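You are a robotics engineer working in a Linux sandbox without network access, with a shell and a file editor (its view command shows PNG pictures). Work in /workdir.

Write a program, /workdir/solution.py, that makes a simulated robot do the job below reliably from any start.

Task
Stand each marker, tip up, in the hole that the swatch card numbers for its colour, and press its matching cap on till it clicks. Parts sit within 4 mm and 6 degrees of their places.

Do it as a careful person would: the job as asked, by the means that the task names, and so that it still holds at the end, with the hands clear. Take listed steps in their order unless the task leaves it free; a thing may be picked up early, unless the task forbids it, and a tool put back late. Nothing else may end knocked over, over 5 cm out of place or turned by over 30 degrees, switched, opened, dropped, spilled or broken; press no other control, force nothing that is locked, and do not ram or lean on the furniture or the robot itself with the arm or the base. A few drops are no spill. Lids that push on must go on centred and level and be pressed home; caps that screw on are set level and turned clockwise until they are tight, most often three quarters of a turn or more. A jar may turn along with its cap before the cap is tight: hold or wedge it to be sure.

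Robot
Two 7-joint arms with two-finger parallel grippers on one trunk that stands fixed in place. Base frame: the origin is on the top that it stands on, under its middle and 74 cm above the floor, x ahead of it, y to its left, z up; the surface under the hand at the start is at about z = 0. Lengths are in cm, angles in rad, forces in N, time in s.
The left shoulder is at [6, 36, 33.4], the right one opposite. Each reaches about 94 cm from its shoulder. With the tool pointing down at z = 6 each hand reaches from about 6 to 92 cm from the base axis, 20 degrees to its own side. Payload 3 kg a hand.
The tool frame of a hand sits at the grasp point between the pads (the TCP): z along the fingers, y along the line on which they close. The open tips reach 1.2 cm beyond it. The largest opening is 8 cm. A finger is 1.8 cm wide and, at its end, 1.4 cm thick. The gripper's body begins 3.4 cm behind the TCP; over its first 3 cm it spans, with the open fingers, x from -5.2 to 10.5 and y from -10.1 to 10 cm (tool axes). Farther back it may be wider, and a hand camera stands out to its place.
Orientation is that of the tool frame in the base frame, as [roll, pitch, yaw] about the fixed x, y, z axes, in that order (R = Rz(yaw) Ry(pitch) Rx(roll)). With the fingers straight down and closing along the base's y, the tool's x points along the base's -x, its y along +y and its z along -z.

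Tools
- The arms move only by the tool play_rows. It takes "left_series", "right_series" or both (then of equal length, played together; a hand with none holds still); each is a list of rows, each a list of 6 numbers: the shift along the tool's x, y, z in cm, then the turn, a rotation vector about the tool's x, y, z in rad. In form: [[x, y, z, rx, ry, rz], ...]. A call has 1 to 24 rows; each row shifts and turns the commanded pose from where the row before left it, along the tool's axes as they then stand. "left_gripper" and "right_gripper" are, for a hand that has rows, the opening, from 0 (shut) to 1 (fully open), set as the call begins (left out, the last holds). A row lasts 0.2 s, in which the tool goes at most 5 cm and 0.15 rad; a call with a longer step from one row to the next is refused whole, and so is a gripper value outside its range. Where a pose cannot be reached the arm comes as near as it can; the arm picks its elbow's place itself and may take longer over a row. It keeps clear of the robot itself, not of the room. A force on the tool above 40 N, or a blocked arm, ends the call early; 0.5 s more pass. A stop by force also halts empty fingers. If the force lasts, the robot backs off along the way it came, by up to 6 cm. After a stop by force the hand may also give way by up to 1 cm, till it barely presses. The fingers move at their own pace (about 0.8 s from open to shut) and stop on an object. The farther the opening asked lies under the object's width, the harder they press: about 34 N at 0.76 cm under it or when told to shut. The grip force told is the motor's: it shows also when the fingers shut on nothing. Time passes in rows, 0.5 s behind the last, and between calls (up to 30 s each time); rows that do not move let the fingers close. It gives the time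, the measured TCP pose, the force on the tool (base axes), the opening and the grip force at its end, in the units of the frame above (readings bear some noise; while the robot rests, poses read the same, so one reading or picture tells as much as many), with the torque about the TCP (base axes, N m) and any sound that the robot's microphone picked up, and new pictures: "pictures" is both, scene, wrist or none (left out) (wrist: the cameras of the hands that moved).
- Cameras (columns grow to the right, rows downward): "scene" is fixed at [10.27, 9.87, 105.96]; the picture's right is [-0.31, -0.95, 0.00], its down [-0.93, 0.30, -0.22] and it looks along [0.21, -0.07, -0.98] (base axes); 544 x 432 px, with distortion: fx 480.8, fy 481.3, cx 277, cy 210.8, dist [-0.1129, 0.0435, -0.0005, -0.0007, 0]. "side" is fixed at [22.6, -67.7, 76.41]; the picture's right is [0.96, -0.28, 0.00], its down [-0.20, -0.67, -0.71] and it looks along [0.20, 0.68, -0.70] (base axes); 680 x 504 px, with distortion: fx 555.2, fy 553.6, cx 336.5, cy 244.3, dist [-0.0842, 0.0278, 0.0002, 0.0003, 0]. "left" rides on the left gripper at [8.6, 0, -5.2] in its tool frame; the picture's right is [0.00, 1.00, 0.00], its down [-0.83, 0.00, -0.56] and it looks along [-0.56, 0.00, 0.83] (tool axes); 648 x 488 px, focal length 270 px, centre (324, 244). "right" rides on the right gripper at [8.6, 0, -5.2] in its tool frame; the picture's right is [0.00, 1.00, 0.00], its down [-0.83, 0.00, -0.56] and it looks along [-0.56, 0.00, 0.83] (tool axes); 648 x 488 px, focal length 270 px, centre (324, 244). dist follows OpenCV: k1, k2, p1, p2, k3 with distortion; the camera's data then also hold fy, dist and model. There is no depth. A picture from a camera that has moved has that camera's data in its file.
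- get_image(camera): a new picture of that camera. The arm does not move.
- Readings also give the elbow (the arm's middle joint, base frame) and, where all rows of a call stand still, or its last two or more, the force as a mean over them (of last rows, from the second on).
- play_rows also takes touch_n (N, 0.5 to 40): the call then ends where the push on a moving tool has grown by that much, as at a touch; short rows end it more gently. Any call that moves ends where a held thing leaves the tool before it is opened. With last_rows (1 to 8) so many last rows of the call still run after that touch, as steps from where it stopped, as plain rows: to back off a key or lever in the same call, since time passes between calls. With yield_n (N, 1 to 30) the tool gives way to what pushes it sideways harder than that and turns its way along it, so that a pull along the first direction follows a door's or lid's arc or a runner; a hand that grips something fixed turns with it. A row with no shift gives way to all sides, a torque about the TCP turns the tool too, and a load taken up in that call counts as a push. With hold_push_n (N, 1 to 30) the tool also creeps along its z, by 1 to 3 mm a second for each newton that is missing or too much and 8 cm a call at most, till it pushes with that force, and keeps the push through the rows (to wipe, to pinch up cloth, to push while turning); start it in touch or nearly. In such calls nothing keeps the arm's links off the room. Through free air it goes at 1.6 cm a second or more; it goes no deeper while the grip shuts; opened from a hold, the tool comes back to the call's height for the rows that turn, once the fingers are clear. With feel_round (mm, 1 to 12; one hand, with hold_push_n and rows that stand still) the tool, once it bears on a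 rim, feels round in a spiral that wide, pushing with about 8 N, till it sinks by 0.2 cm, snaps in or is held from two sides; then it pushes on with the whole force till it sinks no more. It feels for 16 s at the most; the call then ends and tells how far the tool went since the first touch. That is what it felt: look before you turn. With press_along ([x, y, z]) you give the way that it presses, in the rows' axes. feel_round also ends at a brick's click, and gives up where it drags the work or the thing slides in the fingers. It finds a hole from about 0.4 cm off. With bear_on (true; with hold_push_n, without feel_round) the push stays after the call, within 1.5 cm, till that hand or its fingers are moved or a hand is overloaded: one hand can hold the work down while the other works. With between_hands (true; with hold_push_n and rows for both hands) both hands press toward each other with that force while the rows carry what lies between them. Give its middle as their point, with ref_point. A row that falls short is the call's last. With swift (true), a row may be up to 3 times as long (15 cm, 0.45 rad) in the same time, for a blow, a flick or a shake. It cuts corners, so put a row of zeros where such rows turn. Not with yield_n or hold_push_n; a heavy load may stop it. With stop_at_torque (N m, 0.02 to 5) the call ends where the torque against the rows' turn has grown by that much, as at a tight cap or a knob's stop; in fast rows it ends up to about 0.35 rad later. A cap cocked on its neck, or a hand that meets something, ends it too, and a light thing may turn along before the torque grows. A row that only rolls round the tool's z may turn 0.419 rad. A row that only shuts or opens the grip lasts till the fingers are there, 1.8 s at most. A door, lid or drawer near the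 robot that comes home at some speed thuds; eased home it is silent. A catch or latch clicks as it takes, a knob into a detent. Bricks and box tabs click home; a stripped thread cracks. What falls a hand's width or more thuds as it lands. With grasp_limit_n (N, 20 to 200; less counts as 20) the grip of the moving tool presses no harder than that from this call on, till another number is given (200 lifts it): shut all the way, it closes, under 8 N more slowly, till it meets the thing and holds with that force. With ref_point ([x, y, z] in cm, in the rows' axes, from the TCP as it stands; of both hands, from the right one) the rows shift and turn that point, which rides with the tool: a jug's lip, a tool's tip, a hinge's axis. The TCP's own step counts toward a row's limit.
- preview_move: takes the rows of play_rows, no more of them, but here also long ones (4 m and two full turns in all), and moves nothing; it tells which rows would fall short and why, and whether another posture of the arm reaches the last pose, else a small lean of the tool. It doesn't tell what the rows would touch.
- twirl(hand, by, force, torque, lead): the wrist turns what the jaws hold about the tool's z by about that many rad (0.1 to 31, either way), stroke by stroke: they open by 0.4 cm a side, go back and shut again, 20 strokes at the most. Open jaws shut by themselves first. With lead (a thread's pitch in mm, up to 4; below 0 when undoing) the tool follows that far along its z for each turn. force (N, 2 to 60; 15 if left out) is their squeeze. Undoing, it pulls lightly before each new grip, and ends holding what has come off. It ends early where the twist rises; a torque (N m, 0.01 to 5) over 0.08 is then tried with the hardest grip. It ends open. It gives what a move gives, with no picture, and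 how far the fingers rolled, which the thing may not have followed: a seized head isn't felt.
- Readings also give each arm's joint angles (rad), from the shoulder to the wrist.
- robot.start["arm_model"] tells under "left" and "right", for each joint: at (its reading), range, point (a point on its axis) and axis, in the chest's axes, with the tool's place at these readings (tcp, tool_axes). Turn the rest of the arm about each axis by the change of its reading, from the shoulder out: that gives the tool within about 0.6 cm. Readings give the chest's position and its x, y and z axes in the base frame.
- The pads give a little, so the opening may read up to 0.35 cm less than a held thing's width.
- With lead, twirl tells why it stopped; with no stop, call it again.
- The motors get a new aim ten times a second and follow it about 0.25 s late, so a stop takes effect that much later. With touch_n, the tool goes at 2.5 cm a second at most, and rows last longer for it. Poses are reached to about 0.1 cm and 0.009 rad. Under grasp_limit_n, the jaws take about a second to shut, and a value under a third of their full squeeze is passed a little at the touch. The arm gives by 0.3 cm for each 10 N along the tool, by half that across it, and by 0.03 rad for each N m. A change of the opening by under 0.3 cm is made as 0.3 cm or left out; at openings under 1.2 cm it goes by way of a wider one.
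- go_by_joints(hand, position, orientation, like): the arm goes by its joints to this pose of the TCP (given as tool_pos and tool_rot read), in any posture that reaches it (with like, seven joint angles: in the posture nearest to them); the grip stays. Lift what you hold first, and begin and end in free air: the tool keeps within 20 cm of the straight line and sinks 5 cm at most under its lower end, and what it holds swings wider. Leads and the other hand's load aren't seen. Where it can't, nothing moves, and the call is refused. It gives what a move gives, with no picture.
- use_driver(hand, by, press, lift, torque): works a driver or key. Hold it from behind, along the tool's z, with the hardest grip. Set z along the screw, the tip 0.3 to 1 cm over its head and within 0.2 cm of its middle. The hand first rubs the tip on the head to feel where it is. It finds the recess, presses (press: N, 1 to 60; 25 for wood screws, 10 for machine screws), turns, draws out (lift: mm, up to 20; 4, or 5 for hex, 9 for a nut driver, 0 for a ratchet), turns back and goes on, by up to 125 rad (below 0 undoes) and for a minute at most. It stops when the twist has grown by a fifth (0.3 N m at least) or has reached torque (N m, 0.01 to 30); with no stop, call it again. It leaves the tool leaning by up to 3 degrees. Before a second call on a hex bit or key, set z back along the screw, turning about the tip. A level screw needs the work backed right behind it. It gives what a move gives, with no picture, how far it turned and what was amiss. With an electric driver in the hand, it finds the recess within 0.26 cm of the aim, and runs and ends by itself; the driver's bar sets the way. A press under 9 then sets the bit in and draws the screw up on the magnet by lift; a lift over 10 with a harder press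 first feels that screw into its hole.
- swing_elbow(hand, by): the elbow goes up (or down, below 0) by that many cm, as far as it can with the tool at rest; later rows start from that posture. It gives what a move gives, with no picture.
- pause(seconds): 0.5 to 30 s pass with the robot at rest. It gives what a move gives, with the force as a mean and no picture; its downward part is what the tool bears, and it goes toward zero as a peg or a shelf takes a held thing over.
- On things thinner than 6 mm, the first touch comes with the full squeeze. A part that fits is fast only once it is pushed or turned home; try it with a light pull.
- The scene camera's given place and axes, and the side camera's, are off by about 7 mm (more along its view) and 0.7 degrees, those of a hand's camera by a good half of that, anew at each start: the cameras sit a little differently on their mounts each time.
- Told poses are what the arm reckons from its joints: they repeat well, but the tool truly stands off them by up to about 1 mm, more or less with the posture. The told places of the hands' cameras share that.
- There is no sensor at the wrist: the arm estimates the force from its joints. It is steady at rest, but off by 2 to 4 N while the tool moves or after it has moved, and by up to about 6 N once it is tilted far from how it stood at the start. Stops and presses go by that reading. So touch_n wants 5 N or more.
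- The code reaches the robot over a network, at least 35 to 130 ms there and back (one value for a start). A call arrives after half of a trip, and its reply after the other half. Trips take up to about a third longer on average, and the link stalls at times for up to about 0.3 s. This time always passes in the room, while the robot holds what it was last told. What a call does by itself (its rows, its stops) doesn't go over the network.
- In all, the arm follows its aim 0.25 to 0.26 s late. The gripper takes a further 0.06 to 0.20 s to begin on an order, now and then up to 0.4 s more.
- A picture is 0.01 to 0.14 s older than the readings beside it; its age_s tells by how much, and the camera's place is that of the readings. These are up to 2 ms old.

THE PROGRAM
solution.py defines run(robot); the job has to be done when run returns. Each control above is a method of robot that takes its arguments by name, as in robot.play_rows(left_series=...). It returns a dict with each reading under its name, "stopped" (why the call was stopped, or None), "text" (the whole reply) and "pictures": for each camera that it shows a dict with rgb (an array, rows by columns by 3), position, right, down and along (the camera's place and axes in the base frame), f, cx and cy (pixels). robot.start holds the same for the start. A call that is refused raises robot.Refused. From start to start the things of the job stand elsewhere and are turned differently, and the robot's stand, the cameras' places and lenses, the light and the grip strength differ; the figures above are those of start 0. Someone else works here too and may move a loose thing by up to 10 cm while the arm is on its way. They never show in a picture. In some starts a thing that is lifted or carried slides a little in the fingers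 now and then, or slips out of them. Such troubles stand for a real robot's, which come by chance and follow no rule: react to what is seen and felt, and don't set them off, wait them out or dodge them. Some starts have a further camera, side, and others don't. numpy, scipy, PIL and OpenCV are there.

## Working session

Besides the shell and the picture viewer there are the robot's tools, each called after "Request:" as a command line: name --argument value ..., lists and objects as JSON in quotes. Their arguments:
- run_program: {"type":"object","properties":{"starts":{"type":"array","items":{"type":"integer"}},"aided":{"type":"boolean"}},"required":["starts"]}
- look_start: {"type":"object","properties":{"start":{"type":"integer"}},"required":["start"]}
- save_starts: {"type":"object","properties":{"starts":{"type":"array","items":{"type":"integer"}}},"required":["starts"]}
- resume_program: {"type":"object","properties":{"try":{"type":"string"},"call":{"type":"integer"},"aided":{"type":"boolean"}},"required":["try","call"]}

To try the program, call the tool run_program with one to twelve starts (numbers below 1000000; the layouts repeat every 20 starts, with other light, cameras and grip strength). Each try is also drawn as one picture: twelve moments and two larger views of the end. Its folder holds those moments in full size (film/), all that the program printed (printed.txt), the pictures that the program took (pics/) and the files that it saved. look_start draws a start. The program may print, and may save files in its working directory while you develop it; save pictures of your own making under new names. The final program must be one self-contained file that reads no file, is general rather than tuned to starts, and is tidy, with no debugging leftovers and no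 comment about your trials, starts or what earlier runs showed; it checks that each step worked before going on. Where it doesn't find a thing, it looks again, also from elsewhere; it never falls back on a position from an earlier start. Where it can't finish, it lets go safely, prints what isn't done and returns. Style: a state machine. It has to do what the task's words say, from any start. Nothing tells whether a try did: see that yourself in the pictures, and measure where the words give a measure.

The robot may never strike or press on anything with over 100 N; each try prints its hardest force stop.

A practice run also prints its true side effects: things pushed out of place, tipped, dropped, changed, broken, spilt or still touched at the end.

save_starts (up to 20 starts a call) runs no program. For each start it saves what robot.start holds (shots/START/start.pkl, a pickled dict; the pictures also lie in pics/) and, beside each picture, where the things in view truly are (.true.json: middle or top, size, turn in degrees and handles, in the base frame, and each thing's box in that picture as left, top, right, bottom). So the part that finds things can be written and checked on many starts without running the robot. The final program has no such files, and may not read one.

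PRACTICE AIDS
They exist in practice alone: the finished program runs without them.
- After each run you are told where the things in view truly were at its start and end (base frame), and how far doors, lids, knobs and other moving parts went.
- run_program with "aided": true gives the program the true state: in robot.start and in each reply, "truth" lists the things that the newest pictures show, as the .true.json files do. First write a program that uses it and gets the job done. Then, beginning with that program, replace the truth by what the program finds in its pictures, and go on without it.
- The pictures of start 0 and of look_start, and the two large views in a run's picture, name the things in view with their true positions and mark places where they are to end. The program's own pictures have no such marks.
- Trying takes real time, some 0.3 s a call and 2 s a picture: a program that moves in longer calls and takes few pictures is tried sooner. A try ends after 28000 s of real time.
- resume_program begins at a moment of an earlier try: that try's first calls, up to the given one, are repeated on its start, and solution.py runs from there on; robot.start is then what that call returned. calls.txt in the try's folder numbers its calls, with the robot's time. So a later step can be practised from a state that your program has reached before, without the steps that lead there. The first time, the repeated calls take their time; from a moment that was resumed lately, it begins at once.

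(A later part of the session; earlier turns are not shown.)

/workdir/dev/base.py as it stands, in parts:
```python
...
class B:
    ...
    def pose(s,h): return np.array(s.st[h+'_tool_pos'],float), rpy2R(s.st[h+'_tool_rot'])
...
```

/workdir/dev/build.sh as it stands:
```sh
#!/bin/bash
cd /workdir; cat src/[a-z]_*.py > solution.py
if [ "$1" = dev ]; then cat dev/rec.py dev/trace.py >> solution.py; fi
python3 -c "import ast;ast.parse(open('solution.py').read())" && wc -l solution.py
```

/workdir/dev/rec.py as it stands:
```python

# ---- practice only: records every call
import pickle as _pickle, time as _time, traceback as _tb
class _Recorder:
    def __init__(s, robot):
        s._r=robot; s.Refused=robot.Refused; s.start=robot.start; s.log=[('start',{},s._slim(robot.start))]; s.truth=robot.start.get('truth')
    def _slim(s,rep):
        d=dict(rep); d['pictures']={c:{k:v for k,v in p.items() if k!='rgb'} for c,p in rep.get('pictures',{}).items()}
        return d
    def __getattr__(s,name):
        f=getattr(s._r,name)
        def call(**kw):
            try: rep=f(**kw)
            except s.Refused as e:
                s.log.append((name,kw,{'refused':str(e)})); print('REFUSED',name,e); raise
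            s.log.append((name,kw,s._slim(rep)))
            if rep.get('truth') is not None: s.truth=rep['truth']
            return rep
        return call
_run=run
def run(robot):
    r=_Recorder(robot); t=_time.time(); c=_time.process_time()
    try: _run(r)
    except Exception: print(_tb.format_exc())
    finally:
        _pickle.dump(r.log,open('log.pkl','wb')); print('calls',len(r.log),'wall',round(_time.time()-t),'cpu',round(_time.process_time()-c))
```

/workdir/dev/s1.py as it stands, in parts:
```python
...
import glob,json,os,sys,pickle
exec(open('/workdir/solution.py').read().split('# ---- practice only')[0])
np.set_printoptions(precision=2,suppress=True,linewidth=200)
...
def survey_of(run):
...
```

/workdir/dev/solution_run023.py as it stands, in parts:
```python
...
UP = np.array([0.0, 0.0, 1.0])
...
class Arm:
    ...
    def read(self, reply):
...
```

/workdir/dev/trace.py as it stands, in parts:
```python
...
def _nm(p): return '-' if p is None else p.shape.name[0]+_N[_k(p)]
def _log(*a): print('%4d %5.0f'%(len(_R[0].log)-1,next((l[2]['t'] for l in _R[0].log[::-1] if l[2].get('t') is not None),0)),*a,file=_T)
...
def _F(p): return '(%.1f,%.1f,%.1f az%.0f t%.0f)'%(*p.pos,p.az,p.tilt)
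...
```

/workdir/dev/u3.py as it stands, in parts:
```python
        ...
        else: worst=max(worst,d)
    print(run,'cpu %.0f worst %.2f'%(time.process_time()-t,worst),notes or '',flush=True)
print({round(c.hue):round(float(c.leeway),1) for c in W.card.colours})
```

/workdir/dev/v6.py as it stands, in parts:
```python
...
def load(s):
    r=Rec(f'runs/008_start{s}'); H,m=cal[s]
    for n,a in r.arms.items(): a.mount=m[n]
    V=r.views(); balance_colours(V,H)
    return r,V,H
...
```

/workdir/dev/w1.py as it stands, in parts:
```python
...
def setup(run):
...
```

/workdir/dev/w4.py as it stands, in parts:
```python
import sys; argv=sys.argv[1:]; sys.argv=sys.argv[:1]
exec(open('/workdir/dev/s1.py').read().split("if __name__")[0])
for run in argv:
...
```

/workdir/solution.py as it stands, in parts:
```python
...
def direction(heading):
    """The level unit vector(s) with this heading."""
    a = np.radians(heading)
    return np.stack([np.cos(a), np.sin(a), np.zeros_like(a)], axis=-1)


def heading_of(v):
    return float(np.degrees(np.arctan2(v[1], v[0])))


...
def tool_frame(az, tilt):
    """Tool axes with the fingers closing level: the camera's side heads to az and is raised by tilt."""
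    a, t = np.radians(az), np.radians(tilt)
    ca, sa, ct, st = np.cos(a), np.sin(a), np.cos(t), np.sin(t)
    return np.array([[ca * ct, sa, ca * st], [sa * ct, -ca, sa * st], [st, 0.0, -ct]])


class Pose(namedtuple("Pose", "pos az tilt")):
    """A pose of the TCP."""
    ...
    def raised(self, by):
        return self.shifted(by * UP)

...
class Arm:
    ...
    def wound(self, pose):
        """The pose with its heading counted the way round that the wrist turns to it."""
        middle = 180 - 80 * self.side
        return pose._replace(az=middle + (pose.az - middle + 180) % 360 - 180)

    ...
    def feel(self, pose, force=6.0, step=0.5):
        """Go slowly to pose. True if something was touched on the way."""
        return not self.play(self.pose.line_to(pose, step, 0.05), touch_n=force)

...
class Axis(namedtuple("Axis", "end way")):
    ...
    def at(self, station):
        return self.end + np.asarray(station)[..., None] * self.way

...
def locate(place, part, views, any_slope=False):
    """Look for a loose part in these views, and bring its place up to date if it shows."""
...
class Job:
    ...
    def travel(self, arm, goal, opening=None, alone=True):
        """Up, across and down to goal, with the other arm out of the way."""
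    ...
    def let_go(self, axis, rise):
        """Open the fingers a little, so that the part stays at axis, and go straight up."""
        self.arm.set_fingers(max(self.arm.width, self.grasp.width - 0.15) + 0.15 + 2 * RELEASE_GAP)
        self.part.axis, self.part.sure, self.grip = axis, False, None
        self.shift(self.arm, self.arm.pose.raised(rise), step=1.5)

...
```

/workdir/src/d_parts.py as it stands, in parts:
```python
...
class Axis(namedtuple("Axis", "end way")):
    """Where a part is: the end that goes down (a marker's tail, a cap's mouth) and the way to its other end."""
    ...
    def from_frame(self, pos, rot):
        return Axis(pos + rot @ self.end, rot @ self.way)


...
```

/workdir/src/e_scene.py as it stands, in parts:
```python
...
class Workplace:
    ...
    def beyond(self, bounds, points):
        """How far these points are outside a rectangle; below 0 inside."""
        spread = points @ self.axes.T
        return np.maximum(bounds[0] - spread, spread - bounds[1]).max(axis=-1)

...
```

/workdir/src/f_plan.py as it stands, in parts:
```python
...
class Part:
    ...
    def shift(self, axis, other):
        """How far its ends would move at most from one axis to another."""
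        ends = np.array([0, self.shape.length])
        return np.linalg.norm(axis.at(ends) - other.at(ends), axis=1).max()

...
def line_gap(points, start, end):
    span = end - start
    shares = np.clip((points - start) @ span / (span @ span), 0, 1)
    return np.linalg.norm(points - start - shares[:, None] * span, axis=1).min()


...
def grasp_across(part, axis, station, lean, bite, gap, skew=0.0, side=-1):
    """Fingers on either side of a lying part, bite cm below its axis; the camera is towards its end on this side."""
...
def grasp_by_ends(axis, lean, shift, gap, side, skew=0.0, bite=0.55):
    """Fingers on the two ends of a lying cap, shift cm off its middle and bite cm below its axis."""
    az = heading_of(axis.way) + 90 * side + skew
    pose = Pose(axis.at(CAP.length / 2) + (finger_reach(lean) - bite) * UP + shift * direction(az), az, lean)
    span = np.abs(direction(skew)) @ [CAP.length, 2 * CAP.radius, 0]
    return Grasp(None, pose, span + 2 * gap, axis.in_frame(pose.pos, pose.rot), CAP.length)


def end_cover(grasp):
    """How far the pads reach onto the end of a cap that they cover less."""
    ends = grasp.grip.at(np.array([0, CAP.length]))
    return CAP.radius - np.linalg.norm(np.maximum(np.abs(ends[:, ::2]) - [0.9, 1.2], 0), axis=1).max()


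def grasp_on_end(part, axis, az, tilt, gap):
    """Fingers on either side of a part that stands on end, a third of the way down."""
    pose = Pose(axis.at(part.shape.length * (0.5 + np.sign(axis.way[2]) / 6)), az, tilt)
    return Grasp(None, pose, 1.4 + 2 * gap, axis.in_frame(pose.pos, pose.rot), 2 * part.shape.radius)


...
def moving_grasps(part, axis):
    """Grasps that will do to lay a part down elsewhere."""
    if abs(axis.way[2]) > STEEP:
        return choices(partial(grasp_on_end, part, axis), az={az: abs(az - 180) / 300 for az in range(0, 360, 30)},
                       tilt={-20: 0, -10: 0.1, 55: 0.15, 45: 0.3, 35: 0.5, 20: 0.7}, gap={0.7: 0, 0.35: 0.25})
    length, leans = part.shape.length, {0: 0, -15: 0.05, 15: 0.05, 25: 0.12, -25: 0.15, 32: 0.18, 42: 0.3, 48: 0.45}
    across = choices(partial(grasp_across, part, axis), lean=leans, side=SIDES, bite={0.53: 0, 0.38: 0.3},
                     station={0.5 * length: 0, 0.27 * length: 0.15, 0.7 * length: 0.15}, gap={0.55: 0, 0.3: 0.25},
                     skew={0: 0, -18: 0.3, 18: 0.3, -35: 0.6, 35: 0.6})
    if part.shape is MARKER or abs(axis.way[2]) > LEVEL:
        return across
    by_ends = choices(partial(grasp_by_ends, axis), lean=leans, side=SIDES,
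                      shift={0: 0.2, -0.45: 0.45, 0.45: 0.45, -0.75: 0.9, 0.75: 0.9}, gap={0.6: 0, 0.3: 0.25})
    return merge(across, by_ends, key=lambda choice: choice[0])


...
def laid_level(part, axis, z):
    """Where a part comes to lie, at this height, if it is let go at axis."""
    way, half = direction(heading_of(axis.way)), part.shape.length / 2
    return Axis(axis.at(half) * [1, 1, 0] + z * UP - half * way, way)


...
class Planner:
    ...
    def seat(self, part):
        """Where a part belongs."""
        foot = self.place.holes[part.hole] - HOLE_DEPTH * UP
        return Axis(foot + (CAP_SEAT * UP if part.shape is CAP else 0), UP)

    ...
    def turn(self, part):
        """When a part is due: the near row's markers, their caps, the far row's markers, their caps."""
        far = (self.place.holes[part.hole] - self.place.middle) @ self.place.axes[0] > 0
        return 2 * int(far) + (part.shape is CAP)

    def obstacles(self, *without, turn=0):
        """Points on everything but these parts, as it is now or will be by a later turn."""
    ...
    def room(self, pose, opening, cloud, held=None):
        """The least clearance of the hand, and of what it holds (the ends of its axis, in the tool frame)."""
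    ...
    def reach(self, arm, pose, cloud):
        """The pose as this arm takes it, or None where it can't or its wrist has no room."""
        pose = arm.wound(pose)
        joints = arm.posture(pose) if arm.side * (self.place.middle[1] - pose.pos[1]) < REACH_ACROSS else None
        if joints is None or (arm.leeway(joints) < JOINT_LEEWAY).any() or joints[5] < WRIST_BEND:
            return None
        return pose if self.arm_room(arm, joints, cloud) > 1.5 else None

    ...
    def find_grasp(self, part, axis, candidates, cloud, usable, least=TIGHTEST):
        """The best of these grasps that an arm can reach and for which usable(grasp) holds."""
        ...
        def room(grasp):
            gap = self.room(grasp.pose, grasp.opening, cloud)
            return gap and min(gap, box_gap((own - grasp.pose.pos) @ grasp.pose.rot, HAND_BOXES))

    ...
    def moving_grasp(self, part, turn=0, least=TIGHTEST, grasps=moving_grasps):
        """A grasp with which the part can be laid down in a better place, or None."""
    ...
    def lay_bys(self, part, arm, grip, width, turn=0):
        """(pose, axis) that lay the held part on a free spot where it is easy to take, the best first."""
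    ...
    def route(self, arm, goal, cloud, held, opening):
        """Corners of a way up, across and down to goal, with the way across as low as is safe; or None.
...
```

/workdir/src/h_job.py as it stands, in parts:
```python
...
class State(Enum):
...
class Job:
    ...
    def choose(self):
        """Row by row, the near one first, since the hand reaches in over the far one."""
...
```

```bash
cd /workdir && cat > dev/w5.py <<'E'
import sys; mode,runs=sys.argv[1],sys.argv[2:]; sys.argv=sys.argv[:1]+['x']
exec(open('/workdir/dev/w1.py').read().split("if __name__=='__main__' and")[0])
g=np.random.default_rng(1)
for run in runs:
    j=setup(run); W,P=j.place,j.planner; cd=W.card
    for trial in range(6 if mode=='gutter' else 10):
        c=j.by[g.choice(['ctea','cblu','cgre','cyel'])]
        for p in P.parts: p.axis=P.seat(p); p.home=p.sure=True; p.tries=0; p.failures=[]; p.judged=None
        c.home=False
        if mode=='gutter':
            y=g.uniform(-22,22); foot=cd.middle-y*cd.right-cd.up*(cd.middle[2]-W.table_z)/cd.up[2]; gut=foot@W.axes[0]-W.mat[1,0]-0.15
            x=0.7+g.uniform(0,max(gut-1.1,0)); z=0.7
            if gut<1.1:
                for a in np.radians(np.arange(0,80,0.5)):
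                    x,z=0.7*np.cos(a),1.1+0.7*np.sin(a)
                    if (gut+0.577*z-x)*0.866>=0.7: break
                if a==0: z=next(z for z in np.arange(0.7,1.2,0.02) if (gut+0.577*z-x)*0.866>=0.699)
            mid=np.array([W.mat[1,0]+0.15+x,foot@W.axes[1]])@W.axes+(W.table_z+z)*UP; way=W.axes[1]*g.choice([-1,1]); c.axis=Axis(mid-2.3*way,way); c.flat=False
            info='gutter %.2f y %.0f z %.2f'%(gut,y,z)
        else:
            while True:
                xy=W.middle+np.array([g.uniform(-8,19),g.uniform(-30,30)])@W.axes; xy[2]=W.mat_z; up=g.random()<0.5
                c.axis=Axis(xy,UP) if up else Axis(xy+4.6*UP,-UP); c.flat=False
                if W.beyond(W.block,xy)>0.8 and line_gap(P.obstacles(c),xy,xy+4.6*UP)>0.8 and W.beyond(W.mat,xy)<-0.7: break
            info='on end %s %s'%((xy-W.middle)[:2],up)
        t=time.time(); c.tries=3; st=j.choose()
        if st is State.APPROACH:
            G=j.grasp; pose,spot=next(P.lay_bys(c,G.arm,G.grip,G.width)); laid=G.grip.from_frame(pose.pos,pose.rot)
            print(run[4:],info,G.arm.name,'az %.0f tilt %.0f room %.2f cover %.2f laid slope %.0f'%(G.pose.az,G.pose.tilt,P.room(G.pose,G.opening,P.obstacles(c)),end_cover(G),np.degrees(np.arcsin(laid.way[2]))),'%.0fs'%(time.time()-t),flush=True)
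        else: print(run[4:],info,'NONE','%.0fs'%(time.time()-t),flush=True)
E
export OMP_NUM_THREADS=1 OPENBLAS_NUM_THREADS=1
(timeout 500 python3 dev/w5.py gutter 023_start154 021_start122 023_start140 023_start159 021_start132 > dev/w5a.txt 2>&1 &); timeout 500 python3 dev/w5.py end 023_start147 023_start154 023_start172 021_start122 > dev/w5b.txt 2>&1; sleep 20; cat dev/w5a.txt dev/w5b.txt
```

```text
start154 gutter 2.47 y 20 z 0.70 left az 0 tilt 32 room 0.33 cover 0.70 laid slope -0 1s
start154 gutter 1.76 y -8 z 0.70 right az 360 tilt 40 room 0.51 cover 0.55 laid slope -0 2s
start154 gutter 1.87 y -4 z 0.70 right az 360 tilt 32 room 0.14 cover 0.70 laid slope -0 1s
start154 gutter 2.25 y 11 z 0.70 left az 0 tilt 32 room 0.31 cover 0.70 laid slope 0 1s
start154 gutter 2.29 y 13 z 0.70 left az 0 tilt 32 room 0.33 cover 0.70 laid slope 0 1s
start154 gutter 1.57 y -16 z 0.70 right az 360 tilt 44 room 0.44 cover 0.62 laid slope 0 3s
start122 gutter 1.09 y -10 z 0.74 right az 360 tilt 40 room 0.27 cover 0.55 laid slope 0 3s
start122 gutter 0.99 y -1 z 0.90 left az -0 tilt 36 room 0.34 cover 0.43 laid slope 0 3s
start122 gutter 0.89 y 10 z 1.08 left az -0 tilt 36 room 0.34 cover 0.43 laid slope -0 4s
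start122 gutter 1.13 y -15 z 0.70 right az 360 tilt 44 room 0.46 cover 0.39 laid slope 0 3s
start122 gutter 1.15 y -17 z 0.70 right az 360 tilt 44 room 0.46 cover 0.39 laid slope -0 4s
start122 gutter 0.94 y 5 z 1.00 left az -0 tilt 32 room 0.32 cover 0.39 laid slope -0 5s
start140 gutter 2.19 y 1 z 0.70 left az -0 tilt 32 room 0.19 cover 0.70 laid slope -0 1s
start140 gutter 2.16 y 6 z 0.70 left az 180 tilt -15 room 0.18 cover 0.70 laid slope -0 1s
start140 gutter 2.25 y -11 z 0.70 right az 360 tilt 32 room 0.24 cover 0.70 laid slope -0 1s
start140 gutter 2.19 y 0 z 0.70 right az 360 tilt 32 room 0.31 cover 0.70 laid slope -0 1s
start140 gutter 2.12 y 14 z 0.70 left az -0 tilt 32 room 0.34 cover 0.70 laid slope -0 1s
start140 gutter 2.27 y -14 z 0.70 right az 360 tilt 32 room 0.28 cover 0.70 laid slope -0 1s
start147 on end [ 17.64 -21.36] False right az 240 tilt -10 room 1.89 cover -1.12 laid slope -32 2s
start147 on end [12.35  2.28] True left az 30 tilt -20 room 1.07 cover -0.99 laid slope 22 1s
start147 on end [ 12.25 -13.19] True right az 270 tilt -20 room 1.31 cover -0.99 laid slope 22 0s
start147 on end [18.5  27.68] False left az 120 tilt -20 room 1.73 cover -0.99 laid slope -22 1s
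start147 on end [ -0.54 -20.36] False right az 150 tilt 45 room 0.87 cover -0.90 laid slope -20 4s
start147 on end [  5.91 -23.05] False right az 180 tilt 45 room 0.99 cover -0.90 laid slope -20 2s
start147 on end [ 8.57 25.03] True left az 180 tilt 45 room 2.03 cover -0.90 laid slope 20 2s
start147 on end [ 6.27 -2.45] True NONE 0s
start147 on end [15.03  5.56] True right az 150 tilt -10 room 1.47 cover -1.12 laid slope 32 1s
start147 on end [14.68  0.56] False left az 90 tilt -10 room 0.64 cover -1.12 laid slope -32 3s
start154 on end [ 13.29 -18.48] False left az 180 tilt -10 room 0.48 cover -1.12 laid slope -32 5s
start154 on end [15.21 22.62] True left az 90 tilt -10 room 1.10 cover -1.12 laid slope 32 1s
start154 on end [-7.82  8.73] False NONE 6s
start154 on end [ 14.58 -13.06] True left az 90 tilt -10 room 0.57 cover -1.12 laid slope 32 1s
start154 on end [13.68 27.85] True left az 180 tilt 45 room 0.97 cover -0.90 laid slope 20 0s
start154 on end [ 4.98 23.69] True left az 180 tilt 45 room 0.93 cover -0.90 laid slope 20 1s
start154 on end [-7.36 10.39] False NONE 3s
start154 on end [14.28 23.16] False left az 90 tilt -20 room 0.71 cover -0.99 laid slope -22 2s
start154 on end [ 12.78 -17.28] False right az 270 tilt -20 room 0.98 cover -0.99 laid slope -22 2s
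start154 on end [-6.34 19.52] True right az 210 tilt 45 room 1.59 cover -0.90 laid slope 20 3s
start172 on end [ 0.52 11.48] True NONE 0s
start172 on end [  3.43 -23.64] False right az 300 tilt -20 room 0.83 cover -0.99 laid slope -22 6s
start172 on end [11.56  9.26] True left az 90 tilt -20 room 0.53 cover -0.99 laid slope 22 1s
start172 on end [15.4   7.97] False left az 180 tilt 20 room 2.08 cover -0.99 laid slope -45 3s
start172 on end [  6.72 -18.21] False left az 180 tilt 45 room 1.42 cover -0.90 laid slope -20 4s
start172 on end [ -1.4  -14.59] True right az 300 tilt -20 room 0.83 cover -0.99 laid slope 22 1s
start172 on end [12.57 11.9 ] True left az 90 tilt -20 room 1.88 cover -0.99 laid slope 22 1s
start172 on end [11.63 -8.07] True right az 300 tilt -20 room 2.08 cover -0.99 laid slope 22 1s
start172 on end [ -4.99 -17.82] True left az -60 tilt -20 room 0.83 cover -0.99 laid slope 22 1s
start172 on end [  0.51 -11.22] False NONE 0s
start122 on end [12.94 17.45] False left az 90 tilt -20 room 0.94 cover -0.99 laid slope -22 2s
start122 on end [ 8.15 25.05] False left az 60 tilt -20 room 0.93 cover -0.99 laid slope -22 5s
start122 on end [-0.01 16.13] False right az 420 tilt -20 room 0.83 cover -0.99 laid slope -22 6s
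start122 on end [ 0.   20.82] True right az 180 tilt -10 room 1.26 cover -1.12 laid slope 32 1s
start122 on end [14.7  -6.62] False right az 300 tilt -10 room 0.30 cover -1.12 laid slope -32 12s
start122 on end [ 8.9 11.6] False left az 90 tilt -20 room 1.19 cover -0.99 laid slope -22 3s
start122 on end [18.7  15.47] True right az 150 tilt -10 room 1.11 cover -1.12 laid slope 32 1s
start122 on end [ 9.31 -7.15] True right az 150 tilt 45 room 1.18 cover -0.90 laid slope 20 5s
start122 on end [-0.27 14.89] True right az 420 tilt -20 room 0.83 cover -0.99 laid slope 22 6s
start122 on end [ 0.24 29.94] True left az 180 tilt 45 room 1.48 cover -0.90 laid slope 20 3s
```

```bash
cd /workdir && python3 - <<'E'
def sub(f,a,b,n=1):
    s=open(f).read(); assert s.count(a)==n,(f,a,s.count(a)); open(f,'w').write(s.replace(a,b))
f='src/f_plan.py'
sub(f,'''def grasp_on_end(part, axis, az, tilt, gap):
    """Fingers on either side of a part that stands on end, a third of the way down."""
    pose = Pose(axis.at(part.shape.length * (0.5 + np.sign(axis.way[2]) / 6)), az, tilt)
''','''def grasp_on_end(part, axis, az, tilt, gap, short):
    """Fingers on either side of a part that stands on end, a third of the way down and short cm short of its axis."""
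    pose = Pose(axis.at(part.shape.length * (0.5 + np.sign(axis.way[2]) / 6)) - short * direction(az), az, tilt)
''')
sub(f,'''20: 0.7}, gap={0.7: 0, 0.35: 0.25})''','''20: 0.7}, gap={0.7: 0, 0.35: 0.25},
                       short={0: 0, 0.7: 0.4})''')
E
dev/build.sh; cp solution.py dev/solution_new.py
cat > dev/r1.py <<'E'
# regression: the survey's parts with the present code against the cached ones
import sys,time; argv=sys.argv[1:]; sys.argv=sys.argv[:1]
exec(open('/workdir/dev/s1.py').read().split("if __name__")[0].replace('/workdir/solution.py','/workdir/dev/solution_new.py'))
for run in argv:
    W,views,cards,M,K,lying,arms,fs=survey_of(run); out=[]; worst=0
    for i,p in enumerate(M+K):
        old=p.axis; p.axis=None; locate(W,p,views+cards)
        if old is None or p.axis is None: out.append('%s%d old %s new %s'%(p.shape.name[0],p.colour.hue,old is not None,p.axis is not None)); continue
        d=p.shift(old,p.axis)
        if d>0.25 or not p.sure: out.append('%s%d d %.2f sure %s flat %s old %s new %s'%(p.shape.name[0],p.colour.hue,d,p.sure,p.flat,old.at(2.3),p.axis.at(2.3)))
        else: worst=max(worst,d)
    print(run,'worst %.2f'%worst,'; '.join(out),flush=True)
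E
cat > dev/ends.py <<'E'

# ---- practice only: caps set on end and into the gutter on purpose
_E_={}
def _setup(s):
    if not _E_:
        g=np.random.default_rng(int(abs(s.robot.start['right_tool_pos'][1]*1000+s.robot.start['left_tool_pos'][0]*37000))); P=s.planner
        near=[c for c in s.caps if P.turn(c)==1]; far=[c for c in s.caps if P.turn(c)==3]; g.shuffle(near); g.shuffle(far)
        off=any(np.allclose(s.robot.start['left_tool_pos'],k,atol=0.02) for k in _SKIP_); a=int(g.choice([1,-1]))
        _E_.update(g=g,todo={} if off else {near[0]:a,far[0]:-a,near[1]:0,far[1]:0},now=None)
        _log('    SETUP',{_nm(c):k for c,k in _E_['todo'].items()})
    return _E_
_choose=Job.choose
def _ch2(s):
    E=_setup(s); r=_choose(s); P=s.planner; c=s.part; E['now']=None
    if r is not State.APPROACH or c not in E['todo'] or not c.marker.home or not c.flat: return r
    k=E['todo'][c]
    L=[grasp_across(c,c.axis,2.3+1.1*k,-25,0.5,0.5,0,k)] if k else [grasp_by_ends(c.axis,lean,0,0.5,side) for lean in (35,42) for side in (1,-1)]
    t=P.find_grasp(c,c.axis,[(0,x) for x in L],P.obstacles(c),lambda t:True)
    if t: E['now']=c; s.grasp,s.arm,s.relay=t,t.arm,True; _log('    FAULT grasp',_nm(c),k,_F(t.pose))
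    elif c.tries<2:
        t=P.moving_grasp(c)
        if t: s.grasp,s.arm,s.relay=t,t.arm,True
    return r
Job.choose=_ch2
_lay=Job.lay_down
def _lay2(s):
    E=_E_; c=s.part; W=s.place; P=s.planner; g=E['g']; arm=s.arm
    if E['now'] is not c: return _lay(s)
    E['now']=None; k=E['todo'].pop(c); cloud=P.obstacles(c)
    for _ in range(400):
        if k:
            xy=W.middle+np.array([g.uniform(6.5,18),g.uniform(-28,28)])@W.axes; xy[2]=W.mat_z; az=g.uniform(0,360); low=s.grip.at(0. if k>0 else 4.6)
            pose=Pose(xy-tool_frame(az,63)@low,az,63); fine=line_gap(cloud,xy+UP,xy+4.6*UP)>1.2
        else:
            xy=np.array([W.mat[1,0]+0.9,W.middle@W.axes[1]+g.uniform(-20,20)])@W.axes+(W.mat_z+1.5)*UP; az=heading_of(W.axes[0])+g.uniform(-8,8)
            pose=Pose(xy-tool_frame(az,38)@s.grip.at(2.3),az,38); fine=True
        if fine and P.room(pose,arm.width+1.1,cloud)>0.25 and P.reach(arm,pose,cloud) and s.route(arm,arm.wound(pose).raised(4)): break
    else: _log('    FAULT no place'); return _lay(s)
    pose=arm.wound(pose); s.travel(arm,pose.raised(4)); arm.feel(pose,step=0.3)
    s.let_go(laid_level(c,Axis(xy+[g.uniform(-4,4),g.uniform(-4,4),0],direction(g.uniform(0,360))),W.mat_z+0.7),6); _log('    FAULT set',_nm(c),k,xy,xy-W.middle); return State.SEARCH
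Job.lay_down=_lay2
E
python3 - <<'E'
import json,glob
for r in ('023_start147','023_start154'):
    d=json.load(open(glob.glob(f'/workdir/runs/{r}/pics/000_left.json')[0])); print(r,d)
E
ls dev/cache | wc -l; ls shots | tr '\n' ' '
```

```text
2096 solution.py
023_start147 {'position': [45.33, 18.7, 38.59], 'right': [0.0005, 1.0, 0.0002], 'down': [0.827, -0.0005, 0.5621], 'along': [0.5621, -0.0002, -0.827], 'f': 269.5, 'cx': 324.0, 'cy': 244.0, 'age_s': 0.024}
023_start154 {'position': [37.15, 27.21, 42.48], 'right': [0.0006, 1.0, -0.0002], 'down': [0.8261, -0.0004, 0.5635], 'along': [0.5635, -0.0005, -0.8261], 'f': 269.5, 'cx': 324.0, 'cy': 244.0, 'age_s': 0.023}
55
0 1 10 11 12 13 14 15 16 17 18 19 2 3 4 5 6 7 8 9 90 
```

Request:
save_starts --starts '[147,154]'

```text
shots/147: start.pkl, pics/000_scene.true.json, pics/000_right.true.json, pics/000_left.true.json, pics/000_side.true.json
shots/154: start.pkl, pics/000_scene.true.json, pics/000_right.true.json, pics/000_left.true.json, pics/000_side.true.json
```

```bash
cd /workdir && sed -i "s/off=any(np.allclose/off=not s.robot.start.get('truth') or any(np.allclose/" dev/ends.py && dev/build.sh dev && python3 - <<'E'
import pickle
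k=[list(pickle.load(open(f'/workdir/shots/{n}/start.pkl','rb'))['left_tool_pos']) for n in (147,154)]
open('/workdir/solution.py','a').write('\n_SKIP_=%r\n'%[[float(x) for x in p] for p in k]+open('/workdir/dev/ends.py').read())
E
python3 -c "import ast;ast.parse(open('/workdir/solution.py').read())"; export OMP_NUM_THREADS=1 OPENBLAS_NUM_THREADS=1; nohup nice python3 dev/r1.py $(ls dev/cache | sed 's/.pkl//' | grep -v '^012') > dev/r1.txt 2>&1 &
```

```text
2173 solution.py
```

Request:
run_program --starts '[147,154,122,140,5,18]' --aided true

```text
start 147: the program ran to its end; ended at 972 s after 553 calls; force stops 0; side effects: none; picture: runs/025_start147/film.png
truly, at the start (base frame, cm): broad marker middle [31.6, 9.5, 2.5], turned 90.0 degrees; broad marker middle [31.6, -26.0, 2.5], turned 90.0 degrees; broad marker middle [31.6, -35.0, 2.5], turned 90.0 degrees; broad marker middle [31.6, 18.5, 2.5], turned 90.0 degrees; broad marker middle [31.6, -30.5, 2.5], turned 90.0 degrees; broad marker middle [31.6, 5.0, 2.5], turned 90.0 degrees; broad marker middle [31.6, -39.5, 2.5], turned 90.0 degrees; broad marker middle [31.6, 14.0, 2.5], turned 90.0 degrees; marker cap middle [51.8, -12.1, 1.8], turned 20.0 degrees; marker cap middle [51.6, 20.2, 1.8], turned -39.0 degrees; marker cap middle [50.4, 1.8, 1.8], turned 2.0 degrees; marker cap middle [53.6, -43.7, 1.4], turned -62.0 degrees; marker cap middle [46.7, 2.1, 1.8], turned 92.0 degrees; marker cap middle [42.1, -16.5, 1.8], turned 126.0 degrees; marker cap middle [47.7, -37.4, 1.8], turned -62.0 degrees; marker cap middle [45.5, -11.2, 1.8], turned -96.0 degrees
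truly, at the end (base frame, cm): broad marker middle [34.6, -3.2, 8.9], turned -90.0 degrees; broad marker middle [34.7, -8.0, 8.9], turned -118.0 degrees; broad marker middle [34.7, -12.8, 8.9], turned -125.0 degrees; broad marker middle [34.7, -17.7, 8.9], turned -90.0 degrees; broad marker middle [29.8, -3.2, 8.9], turned -90.0 degrees; broad marker middle [29.7, -8.2, 8.9], turned -57.0 degrees; broad marker middle [29.7, -12.9, 8.9], turned -90.0 degrees; broad marker middle [29.7, -17.7, 8.9], turned -90.0 degrees; marker cap middle [34.6, -3.2, 14.8], turned 17.0 degrees; marker cap middle [34.7, -8.0, 14.8], turned 15.0 degrees; marker cap middle [34.7, -12.8, 14.8], turned 15.0 degrees; marker cap middle [34.7, -17.7, 14.8], turned 74.0 degrees; marker cap middle [29.8, -3.2, 14.8], turned 14.0 degrees; marker cap middle [29.7, -8.2, 14.8], turned 15.0 degrees; marker cap middle [29.7, -12.9, 14.8], turned -22.0 degrees; marker cap middle [29.7, -17.7, 14.8], turned 14.0 degrees
calls 554 wall 1854 cpu 109

start 154: the program ran to its end; ended at 1003 s after 580 calls; force stops 0; side effects: none; picture: runs/025_start154/film.png
truly, at the start (base frame, cm): broad marker middle [26.6, 19.5, 2.5], turned 90.0 degrees; broad marker middle [26.6, -16.0, 2.5], turned 90.0 degrees; broad marker middle [26.6, -25.0, 2.5], turned 90.0 degrees; broad marker middle [26.6, 28.5, 2.5], turned 90.0 degrees; broad marker middle [26.6, -20.5, 2.5], turned 90.0 degrees; broad marker middle [26.6, 15.0, 2.5], turned 90.0 degrees; broad marker middle [26.6, -29.5, 2.5], turned 90.0 degrees; broad marker middle [26.6, 24.0, 2.5], turned 90.0 degrees; marker cap middle [46.3, -18.2, 1.8], turned -124.0 degrees; marker cap middle [41.2, 16.9, 1.8], turned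 -178.0 degrees; marker cap middle [44.6, 38.2, 0.7], turned 43.0 degrees; marker cap middle [43.3, -10.0, 1.8], turned -172.0 degrees; marker cap middle [38.5, 6.0, 1.8], turned -143.0 degrees; marker cap middle [37.2, 17.2, 1.8], turned 52.0 degrees; marker cap middle [45.6, -13.8, 1.8], turned 102.0 degrees; marker cap middle [42.0, -24.7, 1.8], turned -69.0 degrees
truly, at the end (base frame, cm): broad marker middle [29.6, 6.7, 8.9], turned -90.0 degrees; broad marker middle [29.7, 1.9, 8.9], turned -91.0 degrees; broad marker middle [29.7, -2.9, 8.9], turned -90.0 degrees; broad marker middle [29.7, -7.7, 8.9], turned -90.0 degrees; broad marker middle [24.8, 6.8, 8.9], turned -74.0 degrees; broad marker middle [24.6, 2.0, 8.9], turned -90.0 degrees; broad marker middle [24.7, -3.0, 8.9], turned -90.0 degrees; broad marker middle [24.7, -7.8, 8.9], turned -90.0 degrees; marker cap middle [29.6, 6.7, 14.8], turned 15.0 degrees; marker cap middle [29.7, 1.9, 14.8], turned 15.0 degrees; marker cap middle [29.7, -2.9, 14.8], turned -15.0 degrees; marker cap middle [29.7, -7.7, 14.8], turned 15.0 degrees; marker cap middle [24.8, 6.8, 14.8], turned 16.0 degrees; marker cap middle [24.6, 2.0, 14.8], turned 15.0 degrees; marker cap middle [24.7, -3.0, 14.8], turned 17.0 degrees; marker cap middle [24.7, -7.8, 14.8], turned 14.0 degrees
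calls 581 wall 2034 cpu 113

start 122: the program ran to its end; ended at 1279 s after 716 calls; force stops 0; side effects: none; picture: runs/025_start122/film.png
truly, at the start (base frame, cm): broad marker middle [26.6, 19.5, 2.5], turned 90.0 degrees; broad marker middle [26.7, -16.0, 2.5], turned 90.0 degrees; broad marker middle [26.7, -25.0, 2.5], turned 90.0 degrees; broad marker middle [26.6, 28.5, 2.5], turned 90.0 degrees; broad marker middle [26.7, -20.5, 2.5], turned 90.0 degrees; broad marker middle [26.6, 15.0, 2.5], turned 90.0 degrees; broad marker middle [26.7, -29.5, 2.5], turned 90.0 degrees; broad marker middle [26.6, 24.0, 2.5], turned 90.0 degrees; marker cap middle [41.4, -14.5, 1.8], turned -137.0 degrees; marker cap middle [34.5, 10.9, 1.8], turned 178.0 degrees; marker cap middle [45.5, 19.9, 1.8], turned -47.0 degrees; marker cap middle [40.8, -5.1, 1.8], turned 166.0 degrees; marker cap middle [36.6, 32.0, 1.8], turned -123.0 degrees; marker cap middle [45.9, 29.7, 1.8], turned 87.0 degrees; marker cap middle [41.5, -23.5, 1.8], turned -126.0 degrees; marker cap middle [41.2, 5.3, 1.8], turned -71.0 degrees
truly, at the end (base frame, cm): broad marker middle [29.7, 6.7, 8.9], turned -90.0 degrees; broad marker middle [29.6, 2.0, 8.9], turned -77.0 degrees; broad marker middle [29.7, -2.8, 8.9], turned -90.0 degrees; broad marker middle [29.7, -7.7, 8.9], turned -94.0 degrees; broad marker middle [24.6, 6.7, 8.9], turned -90.0 degrees; broad marker middle [24.7, 2.0, 8.9], turned -90.0 degrees; broad marker middle [24.8, -2.9, 8.9], turned -55.0 degrees; broad marker middle [24.7, -7.6, 8.9], turned -41.0 degrees; marker cap middle [29.7, 6.7, 14.8], turned 15.0 degrees; marker cap middle [29.6, 2.0, 14.8], turned 15.0 degrees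; marker cap middle [29.7, -2.8, 14.8], turned 16.0 degrees; marker cap middle [29.7, -7.7, 14.8], turned -21.0 degrees; marker cap middle [24.6, 6.7, 14.8], turned 15.0 degrees; marker cap middle [24.7, 2.0, 14.8], turned 16.0 degrees; marker cap middle [24.8, -2.9, 14.8], turned 12.0 degrees; marker cap middle [24.7, -7.6, 14.8], turned -108.0 degrees
calls 717 wall 2522 cpu 136

start 140: the program ran to its end; ended at 1266 s after 715 calls; force stops 0; side effects: none; picture: runs/025_start140/film.png
truly, at the start (base frame, cm): broad marker middle [31.6, 19.5, 2.5], turned 90.0 degrees; broad marker middle [31.6, -16.0, 2.5], turned 90.0 degrees; broad marker middle [31.6, -25.0, 2.5], turned 90.0 degrees; broad marker middle [31.6, 28.5, 2.5], turned 90.0 degrees; broad marker middle [31.6, -20.5, 2.5], turned 90.0 degrees; broad marker middle [31.6, 15.0, 2.5], turned 90.0 degrees; broad marker middle [31.6, -29.5, 2.5], turned 90.0 degrees; broad marker middle [31.6, 24.0, 2.5], turned 90.0 degrees; marker cap middle [46.7, -17.5, 1.8], turned -137.0 degrees; marker cap middle [47.3, 21.6, 1.8], turned -18.0 degrees; marker cap middle [43.4, -6.5, 1.8], turned -23.0 degrees; marker cap middle [47.4, -21.7, 1.8], turned -142.0 degrees; marker cap middle [42.4, 23.1, 1.8], turned -170.0 degrees; marker cap middle [43.6, 13.2, 1.8], turned 52.0 degrees; marker cap middle [47.6, -27.9, 1.8], turned -85.0 degrees; marker cap middle [46.5, -30.9, 1.8], turned 71.0 degrees
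truly, at the end (base frame, cm): broad marker middle [34.6, 6.7, 8.9], turned -91.0 degrees; broad marker middle [34.7, 1.9, 8.9], turned -90.0 degrees; broad marker middle [34.8, -2.9, 8.9], turned -90.0 degrees; broad marker middle [34.6, -7.7, 8.9], turned -90.0 degrees; broad marker middle [29.6, 6.8, 8.9], turned -90.0 degrees; broad marker middle [29.6, 1.9, 8.9], turned -89.0 degrees; broad marker middle [29.7, -2.9, 8.9], turned -90.0 degrees; broad marker middle [29.8, -7.7, 8.9], turned -90.0 degrees; marker cap middle [34.6, 6.7, 14.8], turned 45.0 degrees; marker cap middle [34.7, 1.9, 14.8], turned 18.0 degrees; marker cap middle [34.8, -2.9, 14.8], turned 15.0 degrees; marker cap middle [34.6, -7.7, 14.8], turned 15.0 degrees; marker cap middle [29.6, 6.8, 14.8], turned 16.0 degrees; marker cap middle [29.6, 1.9, 14.8], turned -80.0 degrees; marker cap middle [29.7, -2.9, 14.8], turned -75.0 degrees; marker cap middle [29.8, -7.7, 14.8], turned 15.0 degrees
calls 716 wall 2408 cpu 124

start 5: the program ran to its end; ended at 1327 s after 725 calls; force stops 0; side effects: none; picture: runs/025_start5/film.png
truly, at the start (base frame, cm): broad marker middle [26.6, 24.5, 2.5], turned 90.0 degrees; broad marker middle [26.6, -11.0, 2.5], turned 90.0 degrees; broad marker middle [26.6, -20.0, 2.5], turned 90.0 degrees; broad marker middle [26.6, 33.5, 2.5], turned 90.0 degrees; broad marker middle [26.6, -15.5, 2.5], turned 90.0 degrees; broad marker middle [26.6, 20.0, 2.5], turned 90.0 degrees; broad marker middle [26.6, -24.5, 2.5], turned 90.0 degrees; broad marker middle [26.6, 29.0, 2.5], turned 90.0 degrees; marker cap middle [44.7, 2.3, 1.8], turned 179.0 degrees; marker cap middle [44.8, 35.3, 1.8], turned -33.0 degrees; marker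 cap middle [42.9, 28.9, 1.8], turned 156.0 degrees; marker cap middle [46.2, -17.1, 1.8], turned -115.0 degrees; marker cap middle [42.8, 20.9, 1.8], turned -104.0 degrees; marker cap middle [36.1, -3.9, 1.8], turned -173.0 degrees; marker cap middle [46.6, -11.0, 1.8], turned 4.0 degrees; marker cap middle [45.0, 10.7, 1.8], turned 56.0 degrees
truly, at the end (base frame, cm): broad marker middle [29.6, 11.6, 8.9], turned -90.0 degrees; broad marker middle [29.7, 7.0, 8.9], turned -90.0 degrees; broad marker middle [29.8, 2.1, 8.9], turned -90.0 degrees; broad marker middle [29.7, -2.8, 8.9], turned -90.0 degrees; broad marker middle [24.8, 11.7, 8.9], turned -90.0 degrees; broad marker middle [24.7, 6.8, 8.9], turned -90.0 degrees; broad marker middle [24.7, 2.2, 8.9], turned -90.0 degrees; broad marker middle [24.7, -2.7, 8.9], turned -90.0 degrees; marker cap middle [29.6, 11.6, 14.8], turned 15.0 degrees; marker cap middle [29.7, 6.9, 14.8], turned 16.0 degrees; marker cap middle [29.8, 2.1, 14.8], turned -25.0 degrees; marker cap middle [29.7, -2.8, 14.8], turned -43.0 degrees; marker cap middle [24.8, 11.7, 14.8], turned 16.0 degrees; marker cap middle [24.7, 6.8, 14.8], turned 15.0 degrees; marker cap middle [24.7, 2.2, 14.8], turned -13.0 degrees; marker cap middle [24.7, -2.7, 14.8], turned 25.0 degrees
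calls 726 wall 2632 cpu 128

start 18: the program ran to its end; ended at 1335 s after 761 calls; force stops 0; side effects: none; picture: runs/025_start18/film.png
truly, at the start (base frame, cm): broad marker middle [26.6, 19.5, 2.5], turned 90.0 degrees; broad marker middle [26.6, -16.0, 2.5], turned 90.0 degrees; broad marker middle [26.6, -25.0, 2.5], turned 90.0 degrees; broad marker middle [26.6, 28.5, 2.5], turned 90.0 degrees; broad marker middle [26.6, -20.5, 2.5], turned 90.0 degrees; broad marker middle [26.6, 15.0, 2.5], turned 90.0 degrees; broad marker middle [26.6, -29.5, 2.5], turned 90.0 degrees; broad marker middle [26.6, 24.0, 2.5], turned 90.0 degrees; marker cap middle [44.5, -7.0, 1.8], turned 170.0 degrees; marker cap middle [34.8, 2.0, 1.8], turned 36.0 degrees; marker cap middle [29.7, 31.9, 1.8], turned -162.0 degrees; marker cap middle [42.6, -2.4, 1.8], turned -166.0 degrees; marker cap middle [44.9, 27.5, 1.8], turned 167.0 degrees; marker cap middle [35.5, 34.3, 1.5], turned 120.0 degrees; marker cap middle [46.1, -20.8, 1.8], turned 103.0 degrees; marker cap middle [43.4, 5.1, 1.8], turned 164.0 degrees
truly, at the end (base frame, cm): broad marker middle [29.6, 6.7, 8.9], turned -90.0 degrees; broad marker middle [29.7, 1.9, 8.9], turned -90.0 degrees; broad marker middle [29.7, -2.9, 8.9], turned -90.0 degrees; broad marker middle [29.8, -7.7, 8.9], turned -90.0 degrees; broad marker middle [24.7, 6.7, 8.9], turned -89.0 degrees; broad marker middle [24.7, 2.0, 8.9], turned -90.0 degrees; broad marker middle [24.8, -2.8, 8.9], turned -90.0 degrees; broad marker middle [24.8, -7.6, 8.9], turned -90.0 degrees; marker cap middle [29.6, 6.7, 14.8], turned -16.0 degrees; marker cap middle [29.7, 1.9, 14.8], turned -45.0 degrees;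 marker cap middle [29.7, -2.9, 14.8], turned 14.0 degrees; marker cap middle [29.8, -7.7, 14.8], turned 22.0 degrees; marker cap middle [24.7, 6.7, 14.8], turned 15.0 degrees; marker cap middle [24.7, 2.0, 14.8], turned -56.0 degrees; marker cap middle [24.8, -2.8, 14.8], turned 16.0 degrees; marker cap middle [24.8, -7.6, 14.8], turned -107.0 degrees
calls 762 wall 2672 cpu 139
```

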